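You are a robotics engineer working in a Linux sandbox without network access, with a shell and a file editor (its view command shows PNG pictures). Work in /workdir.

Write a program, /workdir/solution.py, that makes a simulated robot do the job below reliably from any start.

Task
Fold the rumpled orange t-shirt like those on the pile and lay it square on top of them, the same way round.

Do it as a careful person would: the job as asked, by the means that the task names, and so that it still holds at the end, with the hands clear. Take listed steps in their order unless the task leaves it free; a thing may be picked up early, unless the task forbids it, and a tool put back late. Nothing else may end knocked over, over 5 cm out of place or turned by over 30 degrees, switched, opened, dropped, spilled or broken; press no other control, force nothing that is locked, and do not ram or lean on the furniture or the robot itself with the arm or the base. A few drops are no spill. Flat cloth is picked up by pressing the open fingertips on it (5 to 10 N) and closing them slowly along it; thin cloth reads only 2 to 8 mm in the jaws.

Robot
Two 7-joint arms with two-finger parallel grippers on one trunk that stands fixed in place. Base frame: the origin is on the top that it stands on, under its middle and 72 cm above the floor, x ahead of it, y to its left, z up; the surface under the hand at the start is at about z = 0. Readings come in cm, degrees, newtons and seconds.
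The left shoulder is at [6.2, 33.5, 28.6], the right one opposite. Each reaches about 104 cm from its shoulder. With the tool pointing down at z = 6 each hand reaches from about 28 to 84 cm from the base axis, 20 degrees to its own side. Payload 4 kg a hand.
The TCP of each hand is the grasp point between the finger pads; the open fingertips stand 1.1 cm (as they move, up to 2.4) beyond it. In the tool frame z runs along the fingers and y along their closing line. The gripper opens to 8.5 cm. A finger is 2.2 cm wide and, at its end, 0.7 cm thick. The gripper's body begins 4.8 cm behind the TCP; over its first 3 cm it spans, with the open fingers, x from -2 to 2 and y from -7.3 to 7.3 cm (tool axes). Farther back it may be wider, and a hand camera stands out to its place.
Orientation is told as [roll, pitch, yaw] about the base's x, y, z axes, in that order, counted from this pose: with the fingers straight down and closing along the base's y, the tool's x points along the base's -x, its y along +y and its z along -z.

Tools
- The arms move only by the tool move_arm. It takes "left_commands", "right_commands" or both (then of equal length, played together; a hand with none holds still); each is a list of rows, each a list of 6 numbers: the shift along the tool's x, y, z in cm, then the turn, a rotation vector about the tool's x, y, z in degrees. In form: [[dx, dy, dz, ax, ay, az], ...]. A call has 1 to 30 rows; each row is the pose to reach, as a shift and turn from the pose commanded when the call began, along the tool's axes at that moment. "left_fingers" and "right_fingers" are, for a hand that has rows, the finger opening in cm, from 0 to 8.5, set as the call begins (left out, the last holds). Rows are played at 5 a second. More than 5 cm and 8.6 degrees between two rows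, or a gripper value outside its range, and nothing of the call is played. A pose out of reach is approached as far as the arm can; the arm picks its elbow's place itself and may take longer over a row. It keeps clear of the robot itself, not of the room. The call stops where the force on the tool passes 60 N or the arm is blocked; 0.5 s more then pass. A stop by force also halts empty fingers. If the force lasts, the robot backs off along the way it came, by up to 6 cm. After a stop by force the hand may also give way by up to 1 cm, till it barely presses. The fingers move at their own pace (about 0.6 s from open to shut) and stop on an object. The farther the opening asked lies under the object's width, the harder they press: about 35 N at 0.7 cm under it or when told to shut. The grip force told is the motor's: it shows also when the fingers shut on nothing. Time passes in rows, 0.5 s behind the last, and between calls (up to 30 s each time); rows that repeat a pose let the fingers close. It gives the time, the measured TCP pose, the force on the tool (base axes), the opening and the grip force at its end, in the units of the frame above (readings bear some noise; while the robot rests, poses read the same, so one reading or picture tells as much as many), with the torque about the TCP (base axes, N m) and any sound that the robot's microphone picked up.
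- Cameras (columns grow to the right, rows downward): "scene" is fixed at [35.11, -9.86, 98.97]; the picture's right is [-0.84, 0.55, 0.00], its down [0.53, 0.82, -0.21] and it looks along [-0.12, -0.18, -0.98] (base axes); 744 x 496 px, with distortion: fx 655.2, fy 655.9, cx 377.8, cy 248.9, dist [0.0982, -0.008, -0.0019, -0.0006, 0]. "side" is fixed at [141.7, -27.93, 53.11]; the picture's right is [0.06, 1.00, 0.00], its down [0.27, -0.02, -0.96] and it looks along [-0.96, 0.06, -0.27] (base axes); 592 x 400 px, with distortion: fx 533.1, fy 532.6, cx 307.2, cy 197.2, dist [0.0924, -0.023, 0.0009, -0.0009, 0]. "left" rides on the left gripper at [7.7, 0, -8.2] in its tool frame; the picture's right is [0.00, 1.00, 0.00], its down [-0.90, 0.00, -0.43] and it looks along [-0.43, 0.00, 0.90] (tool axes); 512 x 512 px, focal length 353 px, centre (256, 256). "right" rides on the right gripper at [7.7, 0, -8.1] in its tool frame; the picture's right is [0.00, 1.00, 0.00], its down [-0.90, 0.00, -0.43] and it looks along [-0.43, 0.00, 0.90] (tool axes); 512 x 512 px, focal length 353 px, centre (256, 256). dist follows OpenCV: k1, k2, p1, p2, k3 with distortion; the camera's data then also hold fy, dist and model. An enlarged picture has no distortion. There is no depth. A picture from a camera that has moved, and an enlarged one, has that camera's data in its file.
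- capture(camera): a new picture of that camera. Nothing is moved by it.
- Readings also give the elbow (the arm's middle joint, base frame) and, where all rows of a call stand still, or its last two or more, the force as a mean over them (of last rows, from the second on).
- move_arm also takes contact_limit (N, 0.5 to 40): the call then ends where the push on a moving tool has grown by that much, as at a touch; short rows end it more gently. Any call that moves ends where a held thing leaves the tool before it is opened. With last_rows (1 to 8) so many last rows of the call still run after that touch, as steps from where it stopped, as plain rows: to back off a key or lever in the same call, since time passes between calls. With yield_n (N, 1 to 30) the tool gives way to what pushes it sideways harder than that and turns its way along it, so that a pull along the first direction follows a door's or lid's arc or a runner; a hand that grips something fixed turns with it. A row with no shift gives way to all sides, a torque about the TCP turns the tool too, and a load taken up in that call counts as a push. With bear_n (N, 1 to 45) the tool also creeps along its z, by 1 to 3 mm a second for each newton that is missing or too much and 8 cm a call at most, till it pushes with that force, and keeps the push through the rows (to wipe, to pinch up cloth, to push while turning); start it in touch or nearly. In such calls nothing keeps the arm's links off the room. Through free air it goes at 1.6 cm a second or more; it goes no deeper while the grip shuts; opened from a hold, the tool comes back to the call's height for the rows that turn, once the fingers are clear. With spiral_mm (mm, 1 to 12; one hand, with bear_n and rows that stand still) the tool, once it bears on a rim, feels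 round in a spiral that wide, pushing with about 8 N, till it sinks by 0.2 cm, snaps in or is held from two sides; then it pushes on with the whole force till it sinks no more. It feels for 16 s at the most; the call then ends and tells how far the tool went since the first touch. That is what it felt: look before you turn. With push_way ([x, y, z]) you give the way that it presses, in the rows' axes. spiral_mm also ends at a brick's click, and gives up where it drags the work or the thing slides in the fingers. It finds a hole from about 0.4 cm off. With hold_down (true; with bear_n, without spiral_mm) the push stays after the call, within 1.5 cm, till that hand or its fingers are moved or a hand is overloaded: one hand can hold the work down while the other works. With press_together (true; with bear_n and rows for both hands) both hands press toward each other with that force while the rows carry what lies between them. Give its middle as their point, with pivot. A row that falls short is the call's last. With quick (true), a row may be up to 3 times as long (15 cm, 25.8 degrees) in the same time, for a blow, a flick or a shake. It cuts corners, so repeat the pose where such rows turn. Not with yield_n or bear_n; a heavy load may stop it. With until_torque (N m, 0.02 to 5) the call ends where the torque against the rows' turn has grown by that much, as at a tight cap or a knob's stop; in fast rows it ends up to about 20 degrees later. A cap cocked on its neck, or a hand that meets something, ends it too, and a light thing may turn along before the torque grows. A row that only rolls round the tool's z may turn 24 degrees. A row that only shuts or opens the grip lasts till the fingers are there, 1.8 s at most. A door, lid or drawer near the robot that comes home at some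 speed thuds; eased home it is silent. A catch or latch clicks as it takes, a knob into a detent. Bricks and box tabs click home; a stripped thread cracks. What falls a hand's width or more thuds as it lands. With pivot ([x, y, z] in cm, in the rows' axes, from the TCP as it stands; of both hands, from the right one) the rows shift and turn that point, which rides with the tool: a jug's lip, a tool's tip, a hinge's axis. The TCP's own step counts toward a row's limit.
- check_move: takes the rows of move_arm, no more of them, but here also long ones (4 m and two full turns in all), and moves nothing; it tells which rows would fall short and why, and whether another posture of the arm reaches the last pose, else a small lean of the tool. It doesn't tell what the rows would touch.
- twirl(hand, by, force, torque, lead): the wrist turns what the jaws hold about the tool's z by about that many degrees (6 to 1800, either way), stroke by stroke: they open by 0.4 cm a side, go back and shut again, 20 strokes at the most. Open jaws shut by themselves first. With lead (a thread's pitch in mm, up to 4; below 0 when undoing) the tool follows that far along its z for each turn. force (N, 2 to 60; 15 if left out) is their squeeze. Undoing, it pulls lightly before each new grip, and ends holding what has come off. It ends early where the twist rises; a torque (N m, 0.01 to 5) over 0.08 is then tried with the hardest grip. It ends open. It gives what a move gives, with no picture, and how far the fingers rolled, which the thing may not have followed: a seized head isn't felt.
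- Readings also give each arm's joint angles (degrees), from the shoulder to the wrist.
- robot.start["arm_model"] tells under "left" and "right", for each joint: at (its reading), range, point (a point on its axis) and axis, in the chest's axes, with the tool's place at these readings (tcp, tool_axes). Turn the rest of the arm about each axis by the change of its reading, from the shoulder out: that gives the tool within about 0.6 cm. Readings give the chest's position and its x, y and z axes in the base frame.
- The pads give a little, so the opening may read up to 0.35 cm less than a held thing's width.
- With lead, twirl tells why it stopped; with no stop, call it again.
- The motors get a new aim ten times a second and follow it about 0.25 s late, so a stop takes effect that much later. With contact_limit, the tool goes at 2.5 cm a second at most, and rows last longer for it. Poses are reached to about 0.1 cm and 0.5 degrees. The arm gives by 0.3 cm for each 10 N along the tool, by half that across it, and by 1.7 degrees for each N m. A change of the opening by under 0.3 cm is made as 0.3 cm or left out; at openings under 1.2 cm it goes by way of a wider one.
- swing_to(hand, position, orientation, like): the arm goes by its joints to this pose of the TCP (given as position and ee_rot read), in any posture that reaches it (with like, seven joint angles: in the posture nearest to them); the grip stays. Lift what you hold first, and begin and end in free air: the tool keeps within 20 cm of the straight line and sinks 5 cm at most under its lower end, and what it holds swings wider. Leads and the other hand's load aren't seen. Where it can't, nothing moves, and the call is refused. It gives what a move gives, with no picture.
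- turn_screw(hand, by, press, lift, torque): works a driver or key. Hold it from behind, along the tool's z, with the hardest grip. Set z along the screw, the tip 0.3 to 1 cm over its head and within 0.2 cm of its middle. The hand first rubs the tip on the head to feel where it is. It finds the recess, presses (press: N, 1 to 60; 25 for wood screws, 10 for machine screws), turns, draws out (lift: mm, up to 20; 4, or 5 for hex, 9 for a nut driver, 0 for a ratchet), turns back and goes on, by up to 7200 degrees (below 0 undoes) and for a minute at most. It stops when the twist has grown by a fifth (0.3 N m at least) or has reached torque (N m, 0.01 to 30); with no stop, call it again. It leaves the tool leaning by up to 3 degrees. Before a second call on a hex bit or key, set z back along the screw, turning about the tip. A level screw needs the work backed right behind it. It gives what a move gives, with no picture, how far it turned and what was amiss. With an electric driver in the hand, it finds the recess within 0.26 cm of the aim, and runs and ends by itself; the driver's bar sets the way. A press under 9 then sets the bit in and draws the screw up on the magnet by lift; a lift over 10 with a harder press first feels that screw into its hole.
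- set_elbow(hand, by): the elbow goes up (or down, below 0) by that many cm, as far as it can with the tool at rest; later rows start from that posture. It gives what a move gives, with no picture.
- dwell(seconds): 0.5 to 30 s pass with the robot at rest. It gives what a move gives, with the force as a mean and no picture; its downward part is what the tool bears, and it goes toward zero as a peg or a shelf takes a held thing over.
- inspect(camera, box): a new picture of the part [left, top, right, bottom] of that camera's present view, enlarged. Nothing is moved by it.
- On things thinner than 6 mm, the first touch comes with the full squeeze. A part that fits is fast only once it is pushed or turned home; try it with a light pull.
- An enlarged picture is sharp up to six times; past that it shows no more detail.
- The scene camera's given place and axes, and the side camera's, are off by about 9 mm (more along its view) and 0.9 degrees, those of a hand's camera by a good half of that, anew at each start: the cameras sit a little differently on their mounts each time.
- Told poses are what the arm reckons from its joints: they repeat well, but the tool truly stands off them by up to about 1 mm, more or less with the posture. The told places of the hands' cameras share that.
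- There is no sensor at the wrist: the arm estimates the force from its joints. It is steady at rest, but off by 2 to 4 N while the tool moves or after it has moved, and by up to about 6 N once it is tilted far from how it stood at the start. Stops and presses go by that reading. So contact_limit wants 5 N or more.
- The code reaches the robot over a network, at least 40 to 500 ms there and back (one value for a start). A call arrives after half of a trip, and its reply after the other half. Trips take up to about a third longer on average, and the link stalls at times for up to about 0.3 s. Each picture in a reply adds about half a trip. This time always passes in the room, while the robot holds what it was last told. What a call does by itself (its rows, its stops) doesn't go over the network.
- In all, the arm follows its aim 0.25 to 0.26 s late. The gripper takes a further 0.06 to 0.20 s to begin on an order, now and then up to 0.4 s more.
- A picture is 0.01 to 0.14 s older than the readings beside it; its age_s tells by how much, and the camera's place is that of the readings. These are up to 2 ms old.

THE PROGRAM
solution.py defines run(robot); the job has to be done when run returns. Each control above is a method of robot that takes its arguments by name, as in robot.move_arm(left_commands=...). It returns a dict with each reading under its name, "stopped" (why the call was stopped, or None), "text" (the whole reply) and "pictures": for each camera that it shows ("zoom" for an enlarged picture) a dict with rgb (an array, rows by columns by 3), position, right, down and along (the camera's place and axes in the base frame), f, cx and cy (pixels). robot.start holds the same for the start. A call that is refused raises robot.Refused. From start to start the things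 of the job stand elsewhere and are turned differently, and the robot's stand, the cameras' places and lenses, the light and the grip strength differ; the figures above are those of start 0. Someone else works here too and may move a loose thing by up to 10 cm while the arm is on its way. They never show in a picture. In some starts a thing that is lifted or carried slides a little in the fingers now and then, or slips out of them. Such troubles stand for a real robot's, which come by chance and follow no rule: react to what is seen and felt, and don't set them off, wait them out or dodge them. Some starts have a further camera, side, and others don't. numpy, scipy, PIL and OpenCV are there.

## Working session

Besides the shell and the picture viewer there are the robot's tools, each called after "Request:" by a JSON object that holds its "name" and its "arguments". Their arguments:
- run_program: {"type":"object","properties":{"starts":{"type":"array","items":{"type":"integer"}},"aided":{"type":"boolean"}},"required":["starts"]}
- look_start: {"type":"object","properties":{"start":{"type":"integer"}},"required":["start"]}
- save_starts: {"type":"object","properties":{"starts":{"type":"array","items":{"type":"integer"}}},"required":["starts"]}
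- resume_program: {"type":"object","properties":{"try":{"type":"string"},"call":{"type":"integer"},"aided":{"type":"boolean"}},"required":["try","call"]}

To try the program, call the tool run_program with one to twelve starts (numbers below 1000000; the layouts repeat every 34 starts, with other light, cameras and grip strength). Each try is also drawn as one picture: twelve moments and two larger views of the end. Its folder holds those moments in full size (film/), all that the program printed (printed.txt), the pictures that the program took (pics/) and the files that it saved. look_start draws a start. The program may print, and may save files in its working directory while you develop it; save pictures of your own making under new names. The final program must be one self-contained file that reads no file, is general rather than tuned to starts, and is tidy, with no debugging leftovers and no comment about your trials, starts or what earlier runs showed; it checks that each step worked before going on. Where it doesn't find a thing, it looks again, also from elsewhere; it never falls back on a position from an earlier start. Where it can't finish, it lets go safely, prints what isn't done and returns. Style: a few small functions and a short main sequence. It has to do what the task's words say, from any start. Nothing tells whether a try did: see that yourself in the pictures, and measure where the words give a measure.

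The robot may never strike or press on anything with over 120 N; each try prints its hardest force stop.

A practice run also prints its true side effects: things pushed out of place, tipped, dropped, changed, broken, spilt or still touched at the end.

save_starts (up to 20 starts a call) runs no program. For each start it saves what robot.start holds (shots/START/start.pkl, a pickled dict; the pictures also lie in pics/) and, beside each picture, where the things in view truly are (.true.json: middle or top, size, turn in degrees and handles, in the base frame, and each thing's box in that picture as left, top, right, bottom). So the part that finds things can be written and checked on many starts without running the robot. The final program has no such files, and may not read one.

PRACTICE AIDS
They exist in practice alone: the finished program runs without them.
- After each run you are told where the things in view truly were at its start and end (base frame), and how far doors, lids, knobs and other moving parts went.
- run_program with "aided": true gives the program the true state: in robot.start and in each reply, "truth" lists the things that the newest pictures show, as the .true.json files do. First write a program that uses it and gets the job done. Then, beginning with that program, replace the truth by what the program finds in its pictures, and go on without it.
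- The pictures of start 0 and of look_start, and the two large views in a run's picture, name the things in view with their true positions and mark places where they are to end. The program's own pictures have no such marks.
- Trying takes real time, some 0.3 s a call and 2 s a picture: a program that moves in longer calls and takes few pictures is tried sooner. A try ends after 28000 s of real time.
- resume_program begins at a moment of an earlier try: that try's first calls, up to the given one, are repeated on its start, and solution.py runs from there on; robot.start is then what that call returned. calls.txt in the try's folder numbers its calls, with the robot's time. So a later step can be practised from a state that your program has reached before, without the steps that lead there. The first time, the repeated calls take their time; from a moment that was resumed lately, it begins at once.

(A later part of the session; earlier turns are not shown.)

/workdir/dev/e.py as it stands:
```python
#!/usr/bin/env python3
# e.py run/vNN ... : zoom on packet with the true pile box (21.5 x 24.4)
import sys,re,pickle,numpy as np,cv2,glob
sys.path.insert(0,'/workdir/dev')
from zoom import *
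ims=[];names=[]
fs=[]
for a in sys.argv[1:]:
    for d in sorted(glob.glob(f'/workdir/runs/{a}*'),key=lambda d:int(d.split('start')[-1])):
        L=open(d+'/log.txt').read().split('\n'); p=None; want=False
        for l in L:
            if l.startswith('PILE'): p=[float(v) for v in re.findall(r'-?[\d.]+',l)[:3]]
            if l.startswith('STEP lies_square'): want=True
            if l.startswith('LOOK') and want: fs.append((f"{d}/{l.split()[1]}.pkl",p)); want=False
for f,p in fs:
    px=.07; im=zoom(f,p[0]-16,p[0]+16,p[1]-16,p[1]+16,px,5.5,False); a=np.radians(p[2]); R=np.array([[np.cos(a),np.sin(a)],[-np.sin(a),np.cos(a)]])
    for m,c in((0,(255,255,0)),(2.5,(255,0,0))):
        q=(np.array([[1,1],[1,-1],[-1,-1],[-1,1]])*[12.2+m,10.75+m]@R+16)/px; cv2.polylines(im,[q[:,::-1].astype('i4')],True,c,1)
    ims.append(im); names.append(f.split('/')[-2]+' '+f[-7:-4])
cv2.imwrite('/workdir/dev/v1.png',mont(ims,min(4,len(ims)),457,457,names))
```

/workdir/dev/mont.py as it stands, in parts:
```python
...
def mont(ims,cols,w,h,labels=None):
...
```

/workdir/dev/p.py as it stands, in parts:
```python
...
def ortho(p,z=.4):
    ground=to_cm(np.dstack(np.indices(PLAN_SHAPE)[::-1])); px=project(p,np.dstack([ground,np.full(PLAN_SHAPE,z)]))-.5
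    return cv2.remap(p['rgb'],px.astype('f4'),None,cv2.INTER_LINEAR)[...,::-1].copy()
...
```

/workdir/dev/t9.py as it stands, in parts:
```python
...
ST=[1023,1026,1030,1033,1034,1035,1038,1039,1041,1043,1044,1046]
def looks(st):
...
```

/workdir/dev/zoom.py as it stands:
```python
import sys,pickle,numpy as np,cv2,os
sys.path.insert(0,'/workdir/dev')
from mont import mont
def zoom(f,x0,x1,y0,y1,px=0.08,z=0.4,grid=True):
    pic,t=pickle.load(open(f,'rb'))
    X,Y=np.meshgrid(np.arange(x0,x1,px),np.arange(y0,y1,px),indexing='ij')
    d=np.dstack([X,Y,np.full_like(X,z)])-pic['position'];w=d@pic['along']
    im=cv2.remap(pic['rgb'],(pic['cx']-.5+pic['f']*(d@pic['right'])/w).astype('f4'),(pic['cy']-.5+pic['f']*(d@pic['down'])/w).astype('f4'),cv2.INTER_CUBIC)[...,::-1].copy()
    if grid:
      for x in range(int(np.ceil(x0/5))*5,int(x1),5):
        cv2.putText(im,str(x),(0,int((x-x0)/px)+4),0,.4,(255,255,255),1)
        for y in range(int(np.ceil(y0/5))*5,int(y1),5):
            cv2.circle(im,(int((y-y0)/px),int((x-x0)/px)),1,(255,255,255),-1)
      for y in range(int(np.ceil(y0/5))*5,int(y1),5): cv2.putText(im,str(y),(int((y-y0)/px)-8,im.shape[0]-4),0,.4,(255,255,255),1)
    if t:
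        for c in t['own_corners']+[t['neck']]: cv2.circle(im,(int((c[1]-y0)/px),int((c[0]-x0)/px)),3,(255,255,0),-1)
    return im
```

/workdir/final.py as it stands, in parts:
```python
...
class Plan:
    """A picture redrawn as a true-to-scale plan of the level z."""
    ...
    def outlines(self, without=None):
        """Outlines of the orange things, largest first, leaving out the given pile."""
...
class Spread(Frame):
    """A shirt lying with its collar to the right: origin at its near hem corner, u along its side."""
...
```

```bash
cd /workdir && grep -E 'PILE|PINCH|SPREAD|^ +(1[1-5]|2[4-7]) l ' runs/031_start1041/log.txt | cut -c1-200; python3 dev/e.py 031; python3 - <<'E'
import sys; sys.path.insert(0,'/workdir/dev')
from t9 import *
good=[];bad=[]
for st in ST:
    Ls=[x for x in looks(st)]
    for i,(kind,p,pile) in enumerate(Ls):
        if kind=='diag' and i+2<len(Ls) and Ls[i+1][0]=='pile' and Ls[i+1][1]['t']-p['t']>25:
            q=next(x[1] for x in Ls[i+1:] if x[0]=='shirt'); plan=Plan(q); s=Spread(plan,plan.outlines(without=pile)[0])
            y0=int((pile.origin[1]-76+70)/.2); x0=int((min(pile.origin[0],37)+21-46+5)/.2)
            crop=lambda r: np.pad(ortho(r),((0,0),(80,0),(0,0)))[x0:x0+260,y0+80:y0+80+360]
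            (good if s.flat or s.smooth else bad).append((crop(p),'%d c%d %s'%(st,p['call'],'S' if s.smooth else '')))
print(len(good),len(bad))
cv2.imwrite('/workdir/dev/v.png',np.vstack([mont([a for a,_ in g],6,324,234,[b for _,b in g]) for g in (bad,good)]))
E
```

```text
    11 l [36.1 31.6  7. ] F [1.0, -0.7, 0.5] w 8.51 n 11 t508 r3 [ -2  25  -5 131   6  23  -5] 
    12 l [36.1 31.6  4.8] F [1.5, -0.1, 7.0] w 8.58 n 25 t513 r12 [ -1  28  -4 132   6  18  -6] 
    13 l [36.1 31.6 14.6] F [1.4, -1.5, -4.2] w 8.51 n 3 t515 r2 [ -4  13  -8 126   2  40  -3] 
    14 l [33.7  8.9 47.2] F [2.1, 0.7, -2.3] w 8.51 n 10 t518 r2 [  7 -10 -22  90 -11  75  16] 
PILE [36.7 32.4] 180.0 [23.  20.8] top 3.67 edge 57.7 lens [ 2.2  3.  -1.2]
SPREAD {'origin': [30.8, 16.6], 'angle': -91.3, 'flat': 0.0, 'smooth': 1.0, 'width': 20.6, 'length': 46.6, 'print_at': [30.2, 9.4], 'print_size': [14.3, 12.6], 'collar': 11.7, 'tucked': 1.0}
PINCH {'left': ([34.2, -6.3], -1, 0.7), 'right': ([47.0, -6.5], -1, 0.7)} span 12.1
    24 l [43.9 38.7  9.4] F [1.4, 0.1, 0.3] w 0.67 n 30 t547 r86 [118 -46 121 113  30  46  78] 
    25 l [45.2 38.6  7.8] F [-3.2, 0.1, 8.2] w 0.7 n 1 t548 r13 [120 -48 123 111  32  45  77] 
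    26 l [45.2 38.5  7.9] F [2.1, 0.1, -0.5] w 3.01 n 3 t551 r29 [121 -48 123 111  32  46  77] 
    27 l [45.1 38.7 19.6] F [1.3, 0.3, -2.1] w 3.01 n 3 t552 r13 [113 -38 111 104  21  61  81] 
19 11
```

View /workdir/dev/v1.png

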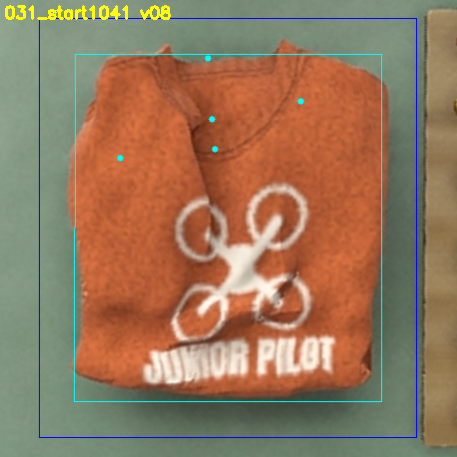

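View /workdir/dev/v.png

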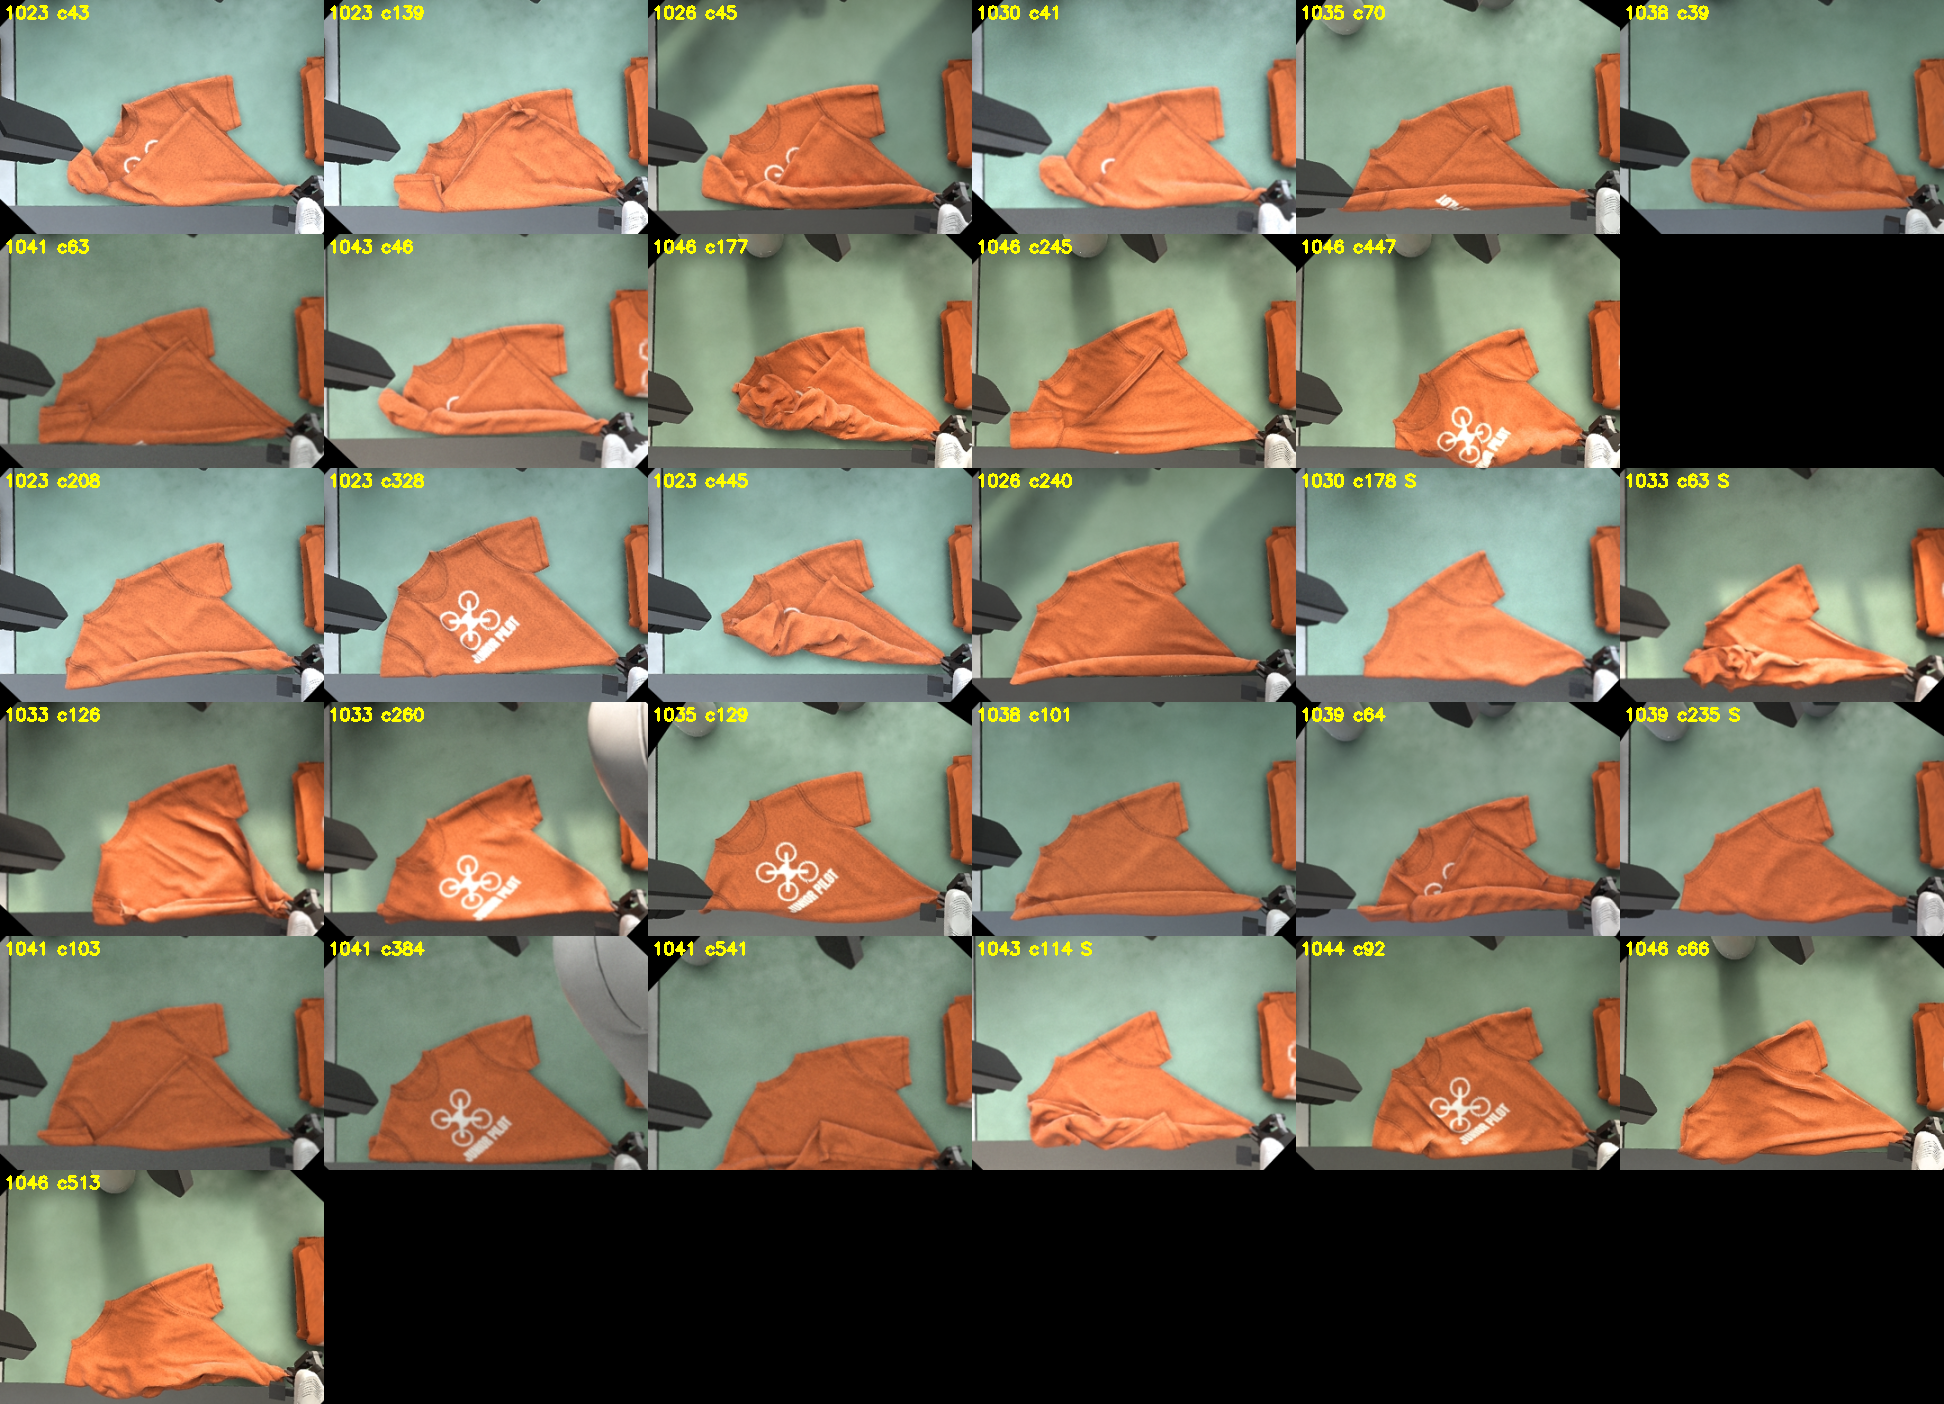

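```bash
cd /workdir && wc -l final.py && cat final.py
```

```text
789 final.py
"""Fold the rumpled orange t-shirt like those on the pile and lay it on top of them.

The robot looks, tells from the picture how far the job has got, and takes the next step:
spread the shirt, turn it print up, tuck each side under, then halve it onto the pile.
Lengths are in cm and angles in degrees, in the base frame.
"""
from collections import namedtuple

import cv2
import numpy as np
from numpy.linalg import norm
from scipy.optimize import least_squares
from scipy.spatial.transform import Rotation

SIDE = {"left": 1, "right": -1}
OTHER = {"left": "right", "right": "left"}
SHOULDER = {hand: np.array([6.0, 33.0 * side, 28.6]) for hand, side in SIDE.items()}
POSTS = [[0, 0], [6, 33], [6, -33]]
PARKED = {"left": [30, 62, 42, 230], "right": [30, -64, 42, 128]}
FINGERS_DOWN = np.diag([-1.0, 1.0, -1.0])
UPPER_ARM, FOREARM, WRIST_TO_TCP = 42.1, 31.4, 31.0
CAMERA_TILT, OPEN_TIPS = 25.5, 1.1
CELL, PLAN_CORNER, PLAN_SHAPE = 0.2, np.array([-5.0, -70.0]), (400, 650)

BODY_WIDTH, COLLAR_WIDTH, CUFF_WIDTH, PRINT_WIDTH, SLEEVE_LENGTH = 33.0, 11.3, 10.4, 13.0, 13.5
LAYER = 0.17            # what one layer of cloth reads in the jaws
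PINCH_MARGIN = 2.5      # from the edge of the cloth to the middle of a pinch
WAIST_MARGIN = 4.0      # the same at the waist, where the pinch has to hold the tucked side
FLARE = 0.9             # how much narrower than the pile the strip is folded, as it widens when it is halved
DRAW_OUT, LAY_DOWN = ((0.57, 46), (1, 20)), ((0.7, 7),)    # ways of a trailing shirt
TIME_LIMIT = 1800       # seconds, after which no further step is begun
REFOLD_TIME = 450       # seconds that it takes to fold the shirt anew


class Trouble(Exception):
    """A step did not work; the job goes on from what the next picture shows."""


# ---------------------------------------------------------------- geometry

def heading(vector):
    return np.degrees(np.arctan2(vector[1], vector[0]))


def direction(angle):
    return np.array([np.cos(np.radians(angle)), np.sin(np.radians(angle))])


def wrap(angle, period=360):
    return (angle + period / 2) % period - period / 2


class Frame:
    """Axes on the table: u along the given heading, v a quarter turn to the left of it."""

    def __init__(self, origin, angle):
        self.origin, self.angle = np.array(origin[:2], float), angle
        self.axes = np.array([direction(angle), direction(angle + 90)])

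    def at(self, u, v):
        return self.origin + np.array([u, v]) @ self.axes

    def local(self, points):
        return (points - self.origin) @ self.axes.T


# A hand's pose is [x, y, z, yaw, lean_x, lean_y]; the lean says where the fingers point off plumb.

def leaning(lean):
    return Rotation.from_rotvec([lean[1], -lean[0], 0], degrees=True).as_matrix()


def tool_axes(pose):
    return leaning(pose[4:]) @ Rotation.from_euler("z", pose[3], degrees=True).as_matrix() @ FINGERS_DOWN


def natural_yaw(hand, place):
    """The yaw at which the wrist is in the middle of its range."""
    return 180 + heading(place[:2] - SHOULDER[hand][:2])


def reachable(hand, pose, lean_way=None):
    """The pose with the least further lean that the arm's joints allow."""
    pose = np.r_[pose, 0, 0][:6].astype(float)
    outward = -direction(natural_yaw(hand, pose))
    extra = np.arange(-70, 70, 0.25)
    leans = pose[4:] + extra[:, None] * (outward if lean_way is None else lean_way)
    tilt = np.radians(norm(leans, axis=1)) + 1e-9
    fingers = np.c_[leans * (np.sin(tilt) / np.degrees(tilt))[:, None], -np.cos(tilt)]
    wrist = pose[:3] - WRIST_TO_TCP * fingers - SHOULDER[hand]
    radius, reach = norm(wrist[:, :2], axis=1), norm(wrist, axis=1)
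    cosine = (reach ** 2 + FOREARM ** 2 - UPPER_ARM ** 2) / (2 * reach * FOREARM)
    slope = np.arctan2(wrist[:, 2], radius) - np.arccos(np.clip(cosine, -1, 1))
    forearm = np.c_[wrist[:, :2] * (np.cos(slope) / radius)[:, None], np.sin(slope)]
    bend = np.degrees(np.arccos(np.clip((forearm * fingers).sum(1), -1, 1)))
    excess = np.maximum(0, [reach - 70, 26.5 - reach, bend - 108, 12 - wrist[:, :2] @ outward]).sum(0)
    pose[4:] = leans[np.argmin(30 * excess + np.abs(extra))]
    return pose


def raised(pose, by):
    return pose + [0, 0, by, 0, 0, 0]


# ---------------------------------------------------------------- pictures

def to_cm(cells):
    return np.asarray(cells, float)[..., ::-1] * CELL + PLAN_CORNER


def to_cells(points):
    return (np.asarray(points, float) - PLAN_CORNER)[..., ::-1] / CELL


def filled(outline):
    mask = np.zeros(PLAN_SHAPE, np.uint8)
    return cv2.fillPoly(mask, [np.round(to_cells(outline)).astype(np.int32)], 1)


def hull(points):
    return cv2.convexHull(points.astype(np.float32))[:, 0]


def points_of(mask):
    return to_cm(np.argwhere(mask)[:, ::-1])


def disc(radius):
    size = 2 * round(radius / CELL) + 1
    return cv2.getStructuringElement(cv2.MORPH_ELLIPSE, (size, size))


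def project(picture, points):
    ray = points - picture["position"]
    depth = np.maximum(ray @ picture["along"], 1e-3)
    return np.stack([picture["cx"] + picture["f"] * (ray @ picture["right"]) / depth,
                     picture["cy"] + picture["f"] * (ray @ picture["down"]) / depth], -1)


class Plan:
    """A picture redrawn as a true-to-scale plan of the level z."""

    def __init__(self, picture, z=0.4):
        self.camera, self.z = np.array(picture["position"]), z
        ground = to_cm(np.dstack(np.indices(PLAN_SHAPE)[::-1]))
        pixels = project(picture, np.dstack([ground, np.full(PLAN_SHAPE, z)])) - 0.5
        rgb = cv2.remap(picture["rgb"], pixels.astype(np.float32), None, cv2.INTER_LINEAR)
        self.rgb = cv2.GaussianBlur(rgb, (0, 0), 0.8).astype(float)
        red, green, blue = np.moveaxis(self.rgb, 2, 0)
        sunlit = (red > 200) & (red > 1.17 * green) & (green - blue < red - green)
        self.cloth = (sunlit | (red > 1.5 * green + 3) & (red > 1.8 * blue)).astype(np.uint8)

    def outlines(self, without=None):
        """Outlines of the orange things, largest first, leaving out the given pile."""
        mask = self.cloth.copy()
        if without:
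            corners = np.array([[*xy, z] for xy in without.corners(1.5) for z in (0, without.top)])
            rays = corners - self.camera
            seen = self.camera[:2] + rays[:, :2] * (self.z - self.camera[2]) / rays[:, 2:]
            mask[filled(hull(seen)) > 0] = 0
        mask = cv2.morphologyEx(cv2.morphologyEx(mask, cv2.MORPH_CLOSE, disc(0.4)), cv2.MORPH_OPEN, disc(0.4))
        found = cv2.findContours(mask, cv2.RETR_EXTERNAL, cv2.CHAIN_APPROX_NONE)[0]
        found = sorted(found, key=cv2.contourArea, reverse=True)
        return [to_cm(contour[:, 0]) for contour in found if cv2.contourArea(contour) * CELL ** 2 > 30]

    def print_in(self, outline):
        """Points of the white print inside an outline; None where it does not show."""
        inside = cv2.erode(filled(outline), disc(0.6)) > 0
        red, green, blue = np.moveaxis(self.rgb, 2, 0)
        white = points_of(inside & (red < 1.4 * green) & (blue > 1.7 * np.median(blue[inside])))
        if len(white):
            white = white[norm(white - np.median(white, axis=0), axis=1) < 11]
        return white if len(white) * CELL ** 2 > 20 else None


def extent(values):
    low, high = np.percentile(values, [1, 99], axis=0)
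    return (low + high) / 2, high - low


class Pile(Frame):
    """The pile: origin in its middle, u toward the collar."""

    def __init__(self, origin, angle, size, top):
        super().__init__(origin, angle)
        self.size, self.top = size, top

    def corners(self, margin):
        u, v = self.size / 2 + margin
        return [self.at(u, v), self.at(u, -v), self.at(-u, -v), self.at(-u, v)]


def pile_in(picture, top, near=None):
    """The pile is the orange thing that is oblong and has the print on it, near its last place if it had one."""
    plan = Plan(picture, top - 1)
    for outline in map(hull, plan.outlines()):
        middle, sides, angle = cv2.minAreaRect(outline)
        printed = plan.print_in(outline)
        oblong = cv2.contourArea(outline) > 0.9 * np.prod(sides) and 18 < min(sides) and max(sides) < 28
        if oblong and printed is not None and (near is None or norm(middle - near) < 14):
            angle += 90 * round((heading(middle - printed.mean(0)) - angle) / 90)
            return Pile(middle, angle % 360, np.ptp(Frame(middle, angle).local(outline), axis=0), top)
    return None


def table_edge(picture, y):
    """The x at which the colour of the table top ends."""
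    column = int(to_cells([0, y])[0])
    strip = Plan(picture, 0).rgb[:, column - 40:column + 40]
    green = np.median(strip[..., 1] / (strip[..., 0] + strip[..., 2] + 1), axis=1)
    rows = np.arange(int(to_cells([38, 0])[1]), PLAN_SHAPE[0] - 8)
    drop = np.minimum(green[rows - 4], green[rows - 7]) - np.maximum(green[rows + 4], green[rows + 7])
    drop[green[rows + 7] < 0.4] = 0
    return to_cm([0, rows[drop >= 0.8 * drop.max()].mean()])[0]


def pinch_spot(outline, tip):
    """A place just inside the cloth's tip, and the heading from the tip to it."""
    near = points_of(filled(outline))
    inward = heading(near[norm(near - tip, axis=1) < 5].mean(0) - tip)
    return tip + PINCH_MARGIN * direction(inward), inward


def is_cuff(outline, tip):
    """Whether the outline bends a cuff's width from the tip; from a corner of the hem it runs on straight."""
    corners = cv2.approxPolyDP(outline.astype(np.float32), 0.8, True)[:, 0]
    edges = heading((np.roll(corners, -1, axis=0) - corners).T)
    bends = abs(wrap(edges - np.roll(edges, 1)))
    return ((abs(norm(corners - tip, axis=1) - CUFF_WIDTH) < 2) & (bends > 25)).any()


def collar_in(frame, outline, about):
    """The v, near the given one, of the notch between the two points of the collar."""
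    u, v = frame.local(outline).T

    def top(at):
        return u[abs(v - at) < 0.4].max(initial=0)

    def fit(at):
        points = at + np.array([-0.5, 0.5]) * COLLAR_WIDTH
        return sum(min(top(point) - top(point + aside), 1.5) for point in points for aside in (-2, 2))

    return max(about + np.arange(-5, 5, 0.2), key=fit)


class Spread(Frame):
    """A shirt lying with its collar to the right: origin at its near hem corner, u along its side."""

    def __init__(self, plan, outline):
        super().__init__(outline[np.argmin(outline @ [1, -1])], -90)
        self.body, self.flat, self.smooth = points_of(filled(outline)), False, False
        for _ in range(2):
            u, v = self.local(outline).T
            side, hem = (u > 4) & (u < 24) & (abs(v) < 7), (v > 4) & (v < 16) & (abs(u) < 5)
            if min(side.sum(), hem.sum()) < 20:
                return
            slope, offset = np.polyfit(u[side], v[side], 1)
            super().__init__(self.at(np.median(u[hem]), offset), self.angle + np.degrees(np.arctan(slope)))
        self.width = np.median([np.ptp(self.chord(self.at(at, 0), self.angle + 90)) for at in range(8, 36, 2)])
        self.length = np.median([np.ptp(self.chord(self.at(0, at), self.angle)) for at in range(4, 16)])
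        waver = max(np.std(v[side]), np.std(u[hem]))
        self.flat = waver < 1 and 41 < self.length < 50 and self.width > 22
        printed = plan.print_in(outline)
        if printed is None:
            self.collar = collar_in(self, outline, BODY_WIDTH / 2)
            return
        self.print_at, self.print_size = extent(self.local(printed))
        centre = self.print_at[1] + max(PRINT_WIDTH - self.print_size[1], 0) / 2
        self.collar = collar_in(self, outline, centre)
        self.tucked = centre < 13 and self.near_side_to_collar() < 14
        self.smooth = (waver < 0.6 and 44.5 < self.length < 50 and 28.3 < self.print_at[0] < 33.5
                       and (self.print_size > [11.5, 11.5 if self.tucked else 8]).all())

    def chord(self, point, angle):
        """How far the cloth reaches back and forth from the point along the heading."""
        u, v = Frame(point, angle).local(self.body).T
        return (u[abs(v) < 0.6].min(), u[abs(v) < 0.6].max()) if (abs(v) < 0.6).any() else (0, 0)

    def near_side_to_collar(self):
        """How far the cloth reaches from the middle of the collar toward the robot, at the shoulder."""
        return -self.chord(self.at(39, self.collar), self.angle + 90)[0]

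    def midline(self):
        """The middle line of a shirt whose sides are tucked, with the origin at the hem."""
        hem, shoulder = (self.at(u, np.mean(self.chord(self.at(u, 0), self.angle + 90))) for u in (3, 39))
        angle = heading(shoulder - hem)
        return Frame(hem - 3 * direction(angle), angle)

    def centred(self):
        """Whether the print and the collar lie on the middle line."""
        marks = np.array([self.at(*self.print_at), self.at(self.length, self.collar)])
        return (abs(self.midline().local(marks)[:, 1]) < [1.5, 2.2]).all()

    def line_spots(self, at_hem, at_shoulder):
        """The pinches at both ends of a line down the shirt, given by its v at the hem and the shoulder."""
        line = Frame(self.at(2, at_hem), heading(self.at(42, at_shoulder) - self.at(2, at_hem)))
        hem, shoulder = self.chord(line.origin, line.angle)
        return {"left": (line.at(hem + PINCH_MARGIN, 0), line.angle),
                "right": (line.at(shoulder - PINCH_MARGIN, 0), line.angle)}


# ---------------------------------------------------------------- arms

# A stop of both hands: the place midway between them, the height, the heading from right to left, their
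# distance, how much higher the right one is, and how far the left one leans across the line between them.
Stop = namedtuple("Stop", "middle z angle span rise lean", defaults=(0, 0))


class Arms:
    """Both arms, moved by poses in the base frame."""

    def __init__(self, robot):
        self.robot, self.pose, self.holding = robot, {}, set()
        self.camera_error = {hand: np.zeros(3) for hand in SIDE}    # columns, rows, and cm along the view
        self.read(robot.start)

    def read(self, reply):
        self.reply = reply
        for hand in SIDE:
            axes = Rotation.from_euler("xyz", reply[hand + "_ee_rot"], degrees=True).as_matrix() @ FINGERS_DOWN
            lean = direction(heading(axes[:, 2])) * np.degrees(np.arccos(np.clip(-axes[2, 2], -1, 1)))
            place = np.array(reply[hand + "_position"])
            yaw, natural = heading((leaning(lean).T @ axes @ FINGERS_DOWN)[:, 0]), natural_yaw(hand, place)
            self.pose[hand] = np.r_[place, natural + wrap(yaw - natural), lean]

    def layers(self, hand):
        return self.reply[hand + "_width"] / LAYER

    def span(self):
        return norm(self.pose["left"][:3] - self.pose["right"][:3])

    def rows_along(self, paths):
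        """Poses in steps that move_arm accepts, as an array [row, hand, pose]."""
        stops = np.array([[self.pose[hand]] + [np.r_[pose, 0, 0][:6] for pose in path]
                          for hand, path in paths.items()]).swapaxes(0, 1)
< truncated lines 338-489 >
...he pile from three poses and touch it, to get its height and the errors of the left camera."""
        middle, top = self.pile.origin, self.pile.top
        pictures = [self.arms.look("left", middle + [0, aside], yaw=yaw)
                    for aside, yaw in ((-18, 110), (0, 100), (0, 260))]
        column, row = to_cells(middle).astype(int)
        patches = [Plan(picture, top).rgb[row - 48:row + 48, column - 48:column + 48, 2] for picture in pictures]
        window = cv2.createHanningWindow((96, 96), cv2.CV_64F)
        shifts = [cv2.phaseCorrelate(patches[1].copy(), patch.copy(), window)[0] for patch in patches]
        pixels = [project(picture, np.r_[middle + CELL * np.array(shift[::-1]), top])
                  for picture, shift in zip(pictures, shifts)]
        fit = least_squares(lambda x: np.ravel([project(picture, x[:3]) + x[3:] - pixel
                                                for picture, pixel in zip(pictures, pixels)]), [*middle, top, 0, 0])
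        seen, aim = (fit.x[2], fit.x[3:]) if norm(fit.fun) < 4 else (top, (0, 0))
        felt = self.arms.feel_height("left", middle, below=seen + 3.5)
        self.pile.top = felt if abs(felt - seen) < 2.5 else seen
        self.arms.camera_error["left"] = np.r_[aim, seen - self.pile.top]

    def find_pile(self):
        """Measure the pile afresh from above; it may have been moved."""
        found = pile_in(self.arms.look("left", self.pile.origin), self.pile.top, near=self.pile.origin)
        if found and abs(found.size - self.pile.size).max() < 2:
            self.pile = found

    @property
    def middle(self):
        """The middle of the free stretch beside the pile."""
        return np.array([min(35, self.edge - 15), self.pile.origin[1] - 38.5])

    @property
    def strip_width(self):
        """The width to which the sides are tucked."""
        return self.pile.size[1] - FLARE

    def find_shirt(self):
        """The plan and the outline of the shirt, seen from about above it."""
        for offset in ([2, 4], [2, -18], [2, 26]):
            place = self.middle + offset
            for _ in range(2):
                plan = Plan(self.arms.look("left", place))
                outlines = plan.outlines(without=self.pile)
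                if not outlines or norm(outlines[0].mean(0) - place) < 16:
                    break
                place = np.clip(outlines[0].mean(0), [28, -35], [50, 40])
            if outlines:
                return plan, outlines[0]
        return None, None


# ---------------------------------------------------------------- spreading

def best_tip(outline, shunned):
    """The point that juts out most, which is likely a sleeve or a corner of the hem,
    away from the robot's posts and from the shunned places."""
    mask = filled(outline)
    core = cv2.morphologyEx(mask, cv2.MORPH_OPEN, disc(4))
    column, row = np.round(to_cells(outline)).astype(int).T
    jut = np.minimum(cv2.distanceTransform(1 - core, cv2.DIST_L2, 5)[row, column] * CELL, 20)
    middle = points_of(mask).mean(0)
    crowded = np.min([norm(outline - post, axis=1) for post in POSTS + shunned], axis=0) < 13
    return outline[np.argmax(jut + 0.3 * norm(outline - middle, axis=1) - 100 * crowded)]


def pinch_tip(arms, hand, outline, tip):
    """Pinch a tip of the shirt with one hand; close to its shoulder the hand has to face outward."""
    place, ridge = pinch_spot(outline, tip)
    if norm(place - SHOULDER[hand][:2]) < 24:
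        ridge = natural_yaw(hand, place)
    arms.move({OTHER[hand]: [PARKED[OTHER[hand]]]})
    arms.pinch({hand: (place, ridge)}, opening=4)


def trail(arms, bench, hand, way):
    """Let the shirt hang from one hand, then draw it out along the table toward that hand's side.
    Each stop of the way gives a part of the whole run and the height there."""
    x, y, yaw = bench.middle[0], bench.pile.origin[1], 180 - 90 * SIDE[hand]
    begin, end = (max(y - 64, -32), y) if hand == "left" else (min(y, 24), y - 66)
    lift, draw = ([[x, begin + (end - begin) * part, z, yaw] for part, z in stops]
                  for stops in (((0.15, 60), (0, 60)), way))
    arms.move({hand: [raised(arms.pose[hand], 20)] + lift}, rest=4)
    arms.move({hand: draw})


def lay_down(arms, bench, hand):
    """Lay the shirt that hangs from one hand on the free stretch; this hold is not to be taken again."""
    trail(arms, bench, hand, LAY_DOWN)
    bench.last_hold = [arms.pose[hand][:2]]
    arms.let_go([hand], opening=5)


def pinch_far_end(arms, bench, hand):
    """With the hand that is free, take the end of the shirt that trails farthest behind the other."""
    head, behind = arms.pose[OTHER[hand]][:2], np.array([0, SIDE[hand]])
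    outlines = Plan(arms.look(hand, head + 35 * behind, height=44)).outlines(without=bench.pile)
    end = outlines[0][np.argmax(outlines[0] @ behind)] if outlines else head
    if not 23 < (end - head) @ behind < 58:
        raise Trouble("no end of the shirt trails clear of the hand")
    arms.pinch({hand: (pinch_spot(outlines[0], end)[0], heading(head - end))}, opening=4)


def lay_outward(arms, bench, y, span, height, settle=0):
    """Let the shirt hang from both hands near the robot, settle for some rows, and lay it down away from it.
    The elbows stay clear of the wall, and the hands end short of the edge, so that the shirt cannot slide off."""
    near = max(17, bench.edge - 34.5)
    way = [(near + 11, height), *[(near, height - 8)] * (1 + settle), (near + 2, height - 16),
           (near + 28, 8), (near + 33, 5), (bench.edge - 2.5, 4)]
    arms.carry([Stop(np.array([x, y]), z, 90, span) for x, z in way])


def lay_flat(arms, bench):
    """Holding a hem corner and the shoulder above it, lay the shirt flat beside the pile."""
    lay_outward(arms, bench, bench.middle[1], arms.lift_taut(most=43), 46, settle=7)
    arms.let_go(SIDE)


def free_corner(line, outline):
    """The corner that juts out from the line between the hands, and how far along that line it lies."""
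    u, v = line.local(outline).T
    corner = np.argmax(np.hypot(0.7 * (u - u.max() / 2), v) - 100 * (v > 0.7 * v.min()))
    return outline[corner], u[corner] / u.max()


def sleeve_edge(line, outline, cuff, distance):
    """The point of a sleeve's upper edge at that distance from the cuff, whose own edge runs toward the line."""
    return outline[np.argmin(line.local(outline)[:, 1] + 10 * abs(norm(outline - cuff, axis=1) - distance))]


def lay_by_two_corners(arms, bench, hand):
    """Hung from the corner in this hand, the shirt trails the opposite one; lay it down by both.
    The left hand keeps its hold. Gives the line between the hands and the shirt's new outline."""
    trail(arms, bench, hand, DRAW_OUT)
    pinch_far_end(arms, bench, OTHER[hand])
    span = arms.lift_taut(most=58)
    y = bench.middle[1] + 26 - span / 2
    lay_outward(arms, bench, y, span, 42)
    arms.let_go(["right"], opening=5)
    outlines = Plan(arms.look("right", [bench.middle[0] + 1, y])).outlines(without=bench.pile)
    if not outlines or np.sum(points_of(filled(outlines[0]))[:, 0] < bench.edge - 6) * CELL ** 2 < 230:
        raise Trouble("too little of the shirt lies on the table")
    return Frame(arms.pose["left"], -90), outlines[0]


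def spread(arms, bench, outline):
    """From any state of the shirt to the shirt lying flat. Each lay by two corners shows a third. Once that
    is a cuff near the left hand, this hand holds the hem, and the right one takes the shoulder above it."""
    tip, bench.last_hold = best_tip(outline, bench.last_hold), []
    cuff = is_cuff(outline, tip)
    for _ in range(5):
        hand = "right" if tip[1] < (25 if cuff else -30) else "left"
        pinch_tip(arms, hand, outline, tip)
        line, outline = lay_by_two_corners(arms, bench, hand)
        tip, along = free_corner(line, outline)
        cuff = is_cuff(outline, tip)
        if cuff and along < 0.5 and line.local(tip)[1] < -22:
            shoulder = pinch_spot(outline, sleeve_edge(line, outline, tip, SLEEVE_LENGTH))[0]
            arms.pinch({"right": (shoulder, heading(shoulder - line.origin))}, opening=4.5)
            if arms.layers("right") < 3:
                return lay_flat(arms, bench)
        arms.let_go(sorted(arms.holding), opening=5)
        if cuff:
            tip = sleeve_edge(line, outline, tip, SLEEVE_LENGTH / 2)
    raise Trouble("the shirt does not fall open")


def turn_over(arms, bench, shirt):
    """Take the shirt by its near side and lay it down again, the other face up."""
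    at_shoulder = shirt.collar - min(shirt.near_side_to_collar() - PINCH_MARGIN, 14)
    arms.pinch(shirt.line_spots(PINCH_MARGIN, at_shoulder), opening=4)
    lay_flat(arms, bench)


# ---------------------------------------------------------------- folding

def tuck_near_side(arms, bench, shirt):
    """Lift the shirt by its near fold line and lay it back with the flap beneath."""
    arms.pinch(shirt.line_spots((BODY_WIDTH - bench.strip_width) / 2, shirt.collar - bench.strip_width / 2))
    span, edge, x_end = arms.span(), bench.edge, min(bench.edge - 25, 30)
    way = [(34, 14, 1), (50, 41, 2), (edge + 5, 30, 2), (edge + 5, 9, 2), (edge - 2, 4.5, 2),
           (x_end + 4, 4, 2), (x_end, 3.2, 0.6)]
    arms.carry([Stop(np.array([x, bench.middle[1]]), z, 90, span + stretch) for x, z, stretch in way])
    arms.let_go(SIDE, opening=3)


def tuck_far_side(arms, bench, shirt):
    """Raise the far fold line until its flap hangs, and lay it back with the flap beneath."""
    width = bench.strip_width
    excess = shirt.near_side_to_collar() - width / 2
    arms.pinch(shirt.line_spots(width, shirt.collar + (width - excess) / 2))
    left, right = arms.pose["left"], arms.pose["right"]
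    span, line = arms.span(), Frame((left + right) / 2, heading(left - right))
    way = [(4, 7, 1, 2), (15, 12, 1.5, 8), (17, 10, 1.5, 9), (6, 4.5, 1.5, 1), (-1.2, 3.2, 0.6, 0)]
    arms.carry([Stop(line.at(0, v), z, line.angle, span + stretch, rise) for v, z, stretch, rise in way])
    arms.let_go(SIDE, opening=3)


def halve_onto_pile(arms, bench, shirt):
    """Lift the strip by its waist and lay it on the pile, the collar half uppermost.
    Close to its own post the left hand leans, which keeps that arm's joints inside their ranges."""
    pile, strip = bench.pile, shirt.midline()
    waist = min(shirt.length / 2 - 0.5, shirt.length - pile.size[0] - 0.7)
    near, far = shirt.chord(strip.at(waist, 0), strip.angle + 90)
    arms.pinch({"left": (strip.at(waist, near + WAIST_MARGIN), strip.angle + 90),
                "right": (strip.at(waist, far - WAIST_MARGIN), strip.angle + 90)}, opening=7, splay=17)
    lifted, above = strip.at(waist - 13, (near + far) / 2), pile.at(11, 0)
    span, turn, lean = arms.span() + 0.5, wrap(pile.angle - strip.angle), np.clip(4 * (26 - above[0]), 0, 45)
    swing = [Stop(lifted + (above - lifted) * part + [4 * np.sin(np.pi * part), 0], z,
                  strip.angle - 90 + turn * part, span, lean=lean * part)
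             for part, z in ((0, 28), (0.3, 31), (0.65, 31), (1, 31))]
    lay = [Stop(pile.at(u, 0), pile.top + z, pile.angle - 90, span, lean=lean * part)
           for u, z, part in ((11, 21.6, 1), (2, 16.6, 0.55), (-6, 7.6, 0.15), (2.9 - pile.size[0] / 2, 3.8, 0))]
    bench.stacked = True
    arms.carry(swing + lay)
    arms.let_go(SIDE, opening=3)


def lies_square(arms, bench):
    """Whether the top of the pile shows the whole print in the middle, with nothing standing out."""
    pile = bench.pile
    plan = Plan(arms.look("left", pile.origin), pile.top + 2)
    outlines = plan.outlines()
    if not outlines:
        raise Trouble("the pile is not in view")
    outline = hull(min(outlines, key=lambda found: norm(found.mean(0) - pile.origin)))
    printed = plan.print_in(outline)
    if printed is None:
        return False
    (along, across), size = extent(pile.local(printed))
    overhang = np.abs(pile.local(outline)).max(0) - pile.size / 2
    return abs(across) < 2 and -6 < along < -1.5 and size.min() > 11 and overhang.max() < 2.2


# ---------------------------------------------------------------- the job

def is_late(arms):
    return arms.reply["clock"] > TIME_LIMIT - REFOLD_TIME


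def check_pile(arms, bench):
    """Gives the outcome if the shirt is to stay on the pile; otherwise lays it back on the table."""
    if lies_square(arms, bench):
        return "The shirt lies folded on the pile."
    if is_late(arms):
        return "Not done: the shirt does not lie square on the pile, and no time is left to fold it anew."
    bench.stacked = False
    arms.pinch({"left": (bench.pile.origin, 0)}, opening=5, level=bench.pile.top + 1)
    return lay_down(arms, bench, "left")


def next_step(arms, bench):
    """Look at the shirt and take the step that it is ready for. Gives the outcome once there is one."""
    bench.find_pile()
    plan, outline = bench.find_shirt()
    if outline is None:
        return check_pile(arms, bench) if bench.stacked else "Not done: the shirt is nowhere in view."
    shirt, bench.stacked = Spread(plan, outline), False
    if shirt.flat and not shirt.smooth and bench.turns < 3:
        bench.turns += 1
        return turn_over(arms, bench, shirt)
    bench.turns = 0
    if shirt.smooth and not shirt.tucked:
        return tuck_near_side(arms, bench, shirt)
    if shirt.smooth and shirt.width > bench.strip_width + 2:
        return tuck_far_side(arms, bench, shirt)
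    if shirt.smooth and (is_late(arms) or shirt.width > bench.strip_width - 1.3 and shirt.centred()):
        halve_onto_pile(arms, bench, shirt)
        return check_pile(arms, bench)
    return spread(arms, bench, outline)


def put_down(arms, bench):
    """Lay what is still held in the middle of the free stretch, and clear the hands."""
    try:
        if any(arms.pose[hand][2] > 8 or arms.pose[hand][0] > bench.edge - 6 for hand in arms.holding):
            hand = max(arms.holding)
            arms.let_go([OTHER[hand]], opening=5)
            arms.move({OTHER[hand]: [PARKED[OTHER[hand]]]})
            lay_down(arms, bench, hand)
        else:
            arms.let_go(SIDE, opening=5)
    except Trouble:
        arms.holding.clear()
        arms.read(arms.robot.move_arm(left_commands=[[0, 0, -2, 0, 0, 0]] * 4, left_fingers=5,
                                      right_commands=[[0, 0, -2, 0, 0, 0]] * 4, right_fingers=5))
        arms.home()


def run(robot):
    arms = Arms(robot)
    arms.home()
    try:
        bench = Bench(arms)
    except Trouble as trouble:
        print(f"Not done: {trouble}.")
        return
    while arms.reply["clock"] < TIME_LIMIT:
        try:
            outcome = next_step(arms, bench)
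            if outcome:
                print(outcome)
                return
        except Trouble as trouble:
            print(f"Trying again: {trouble}.")
            put_down(arms, bench)
    print("Not done: the shirt does not lie neatly folded on the pile.")
```

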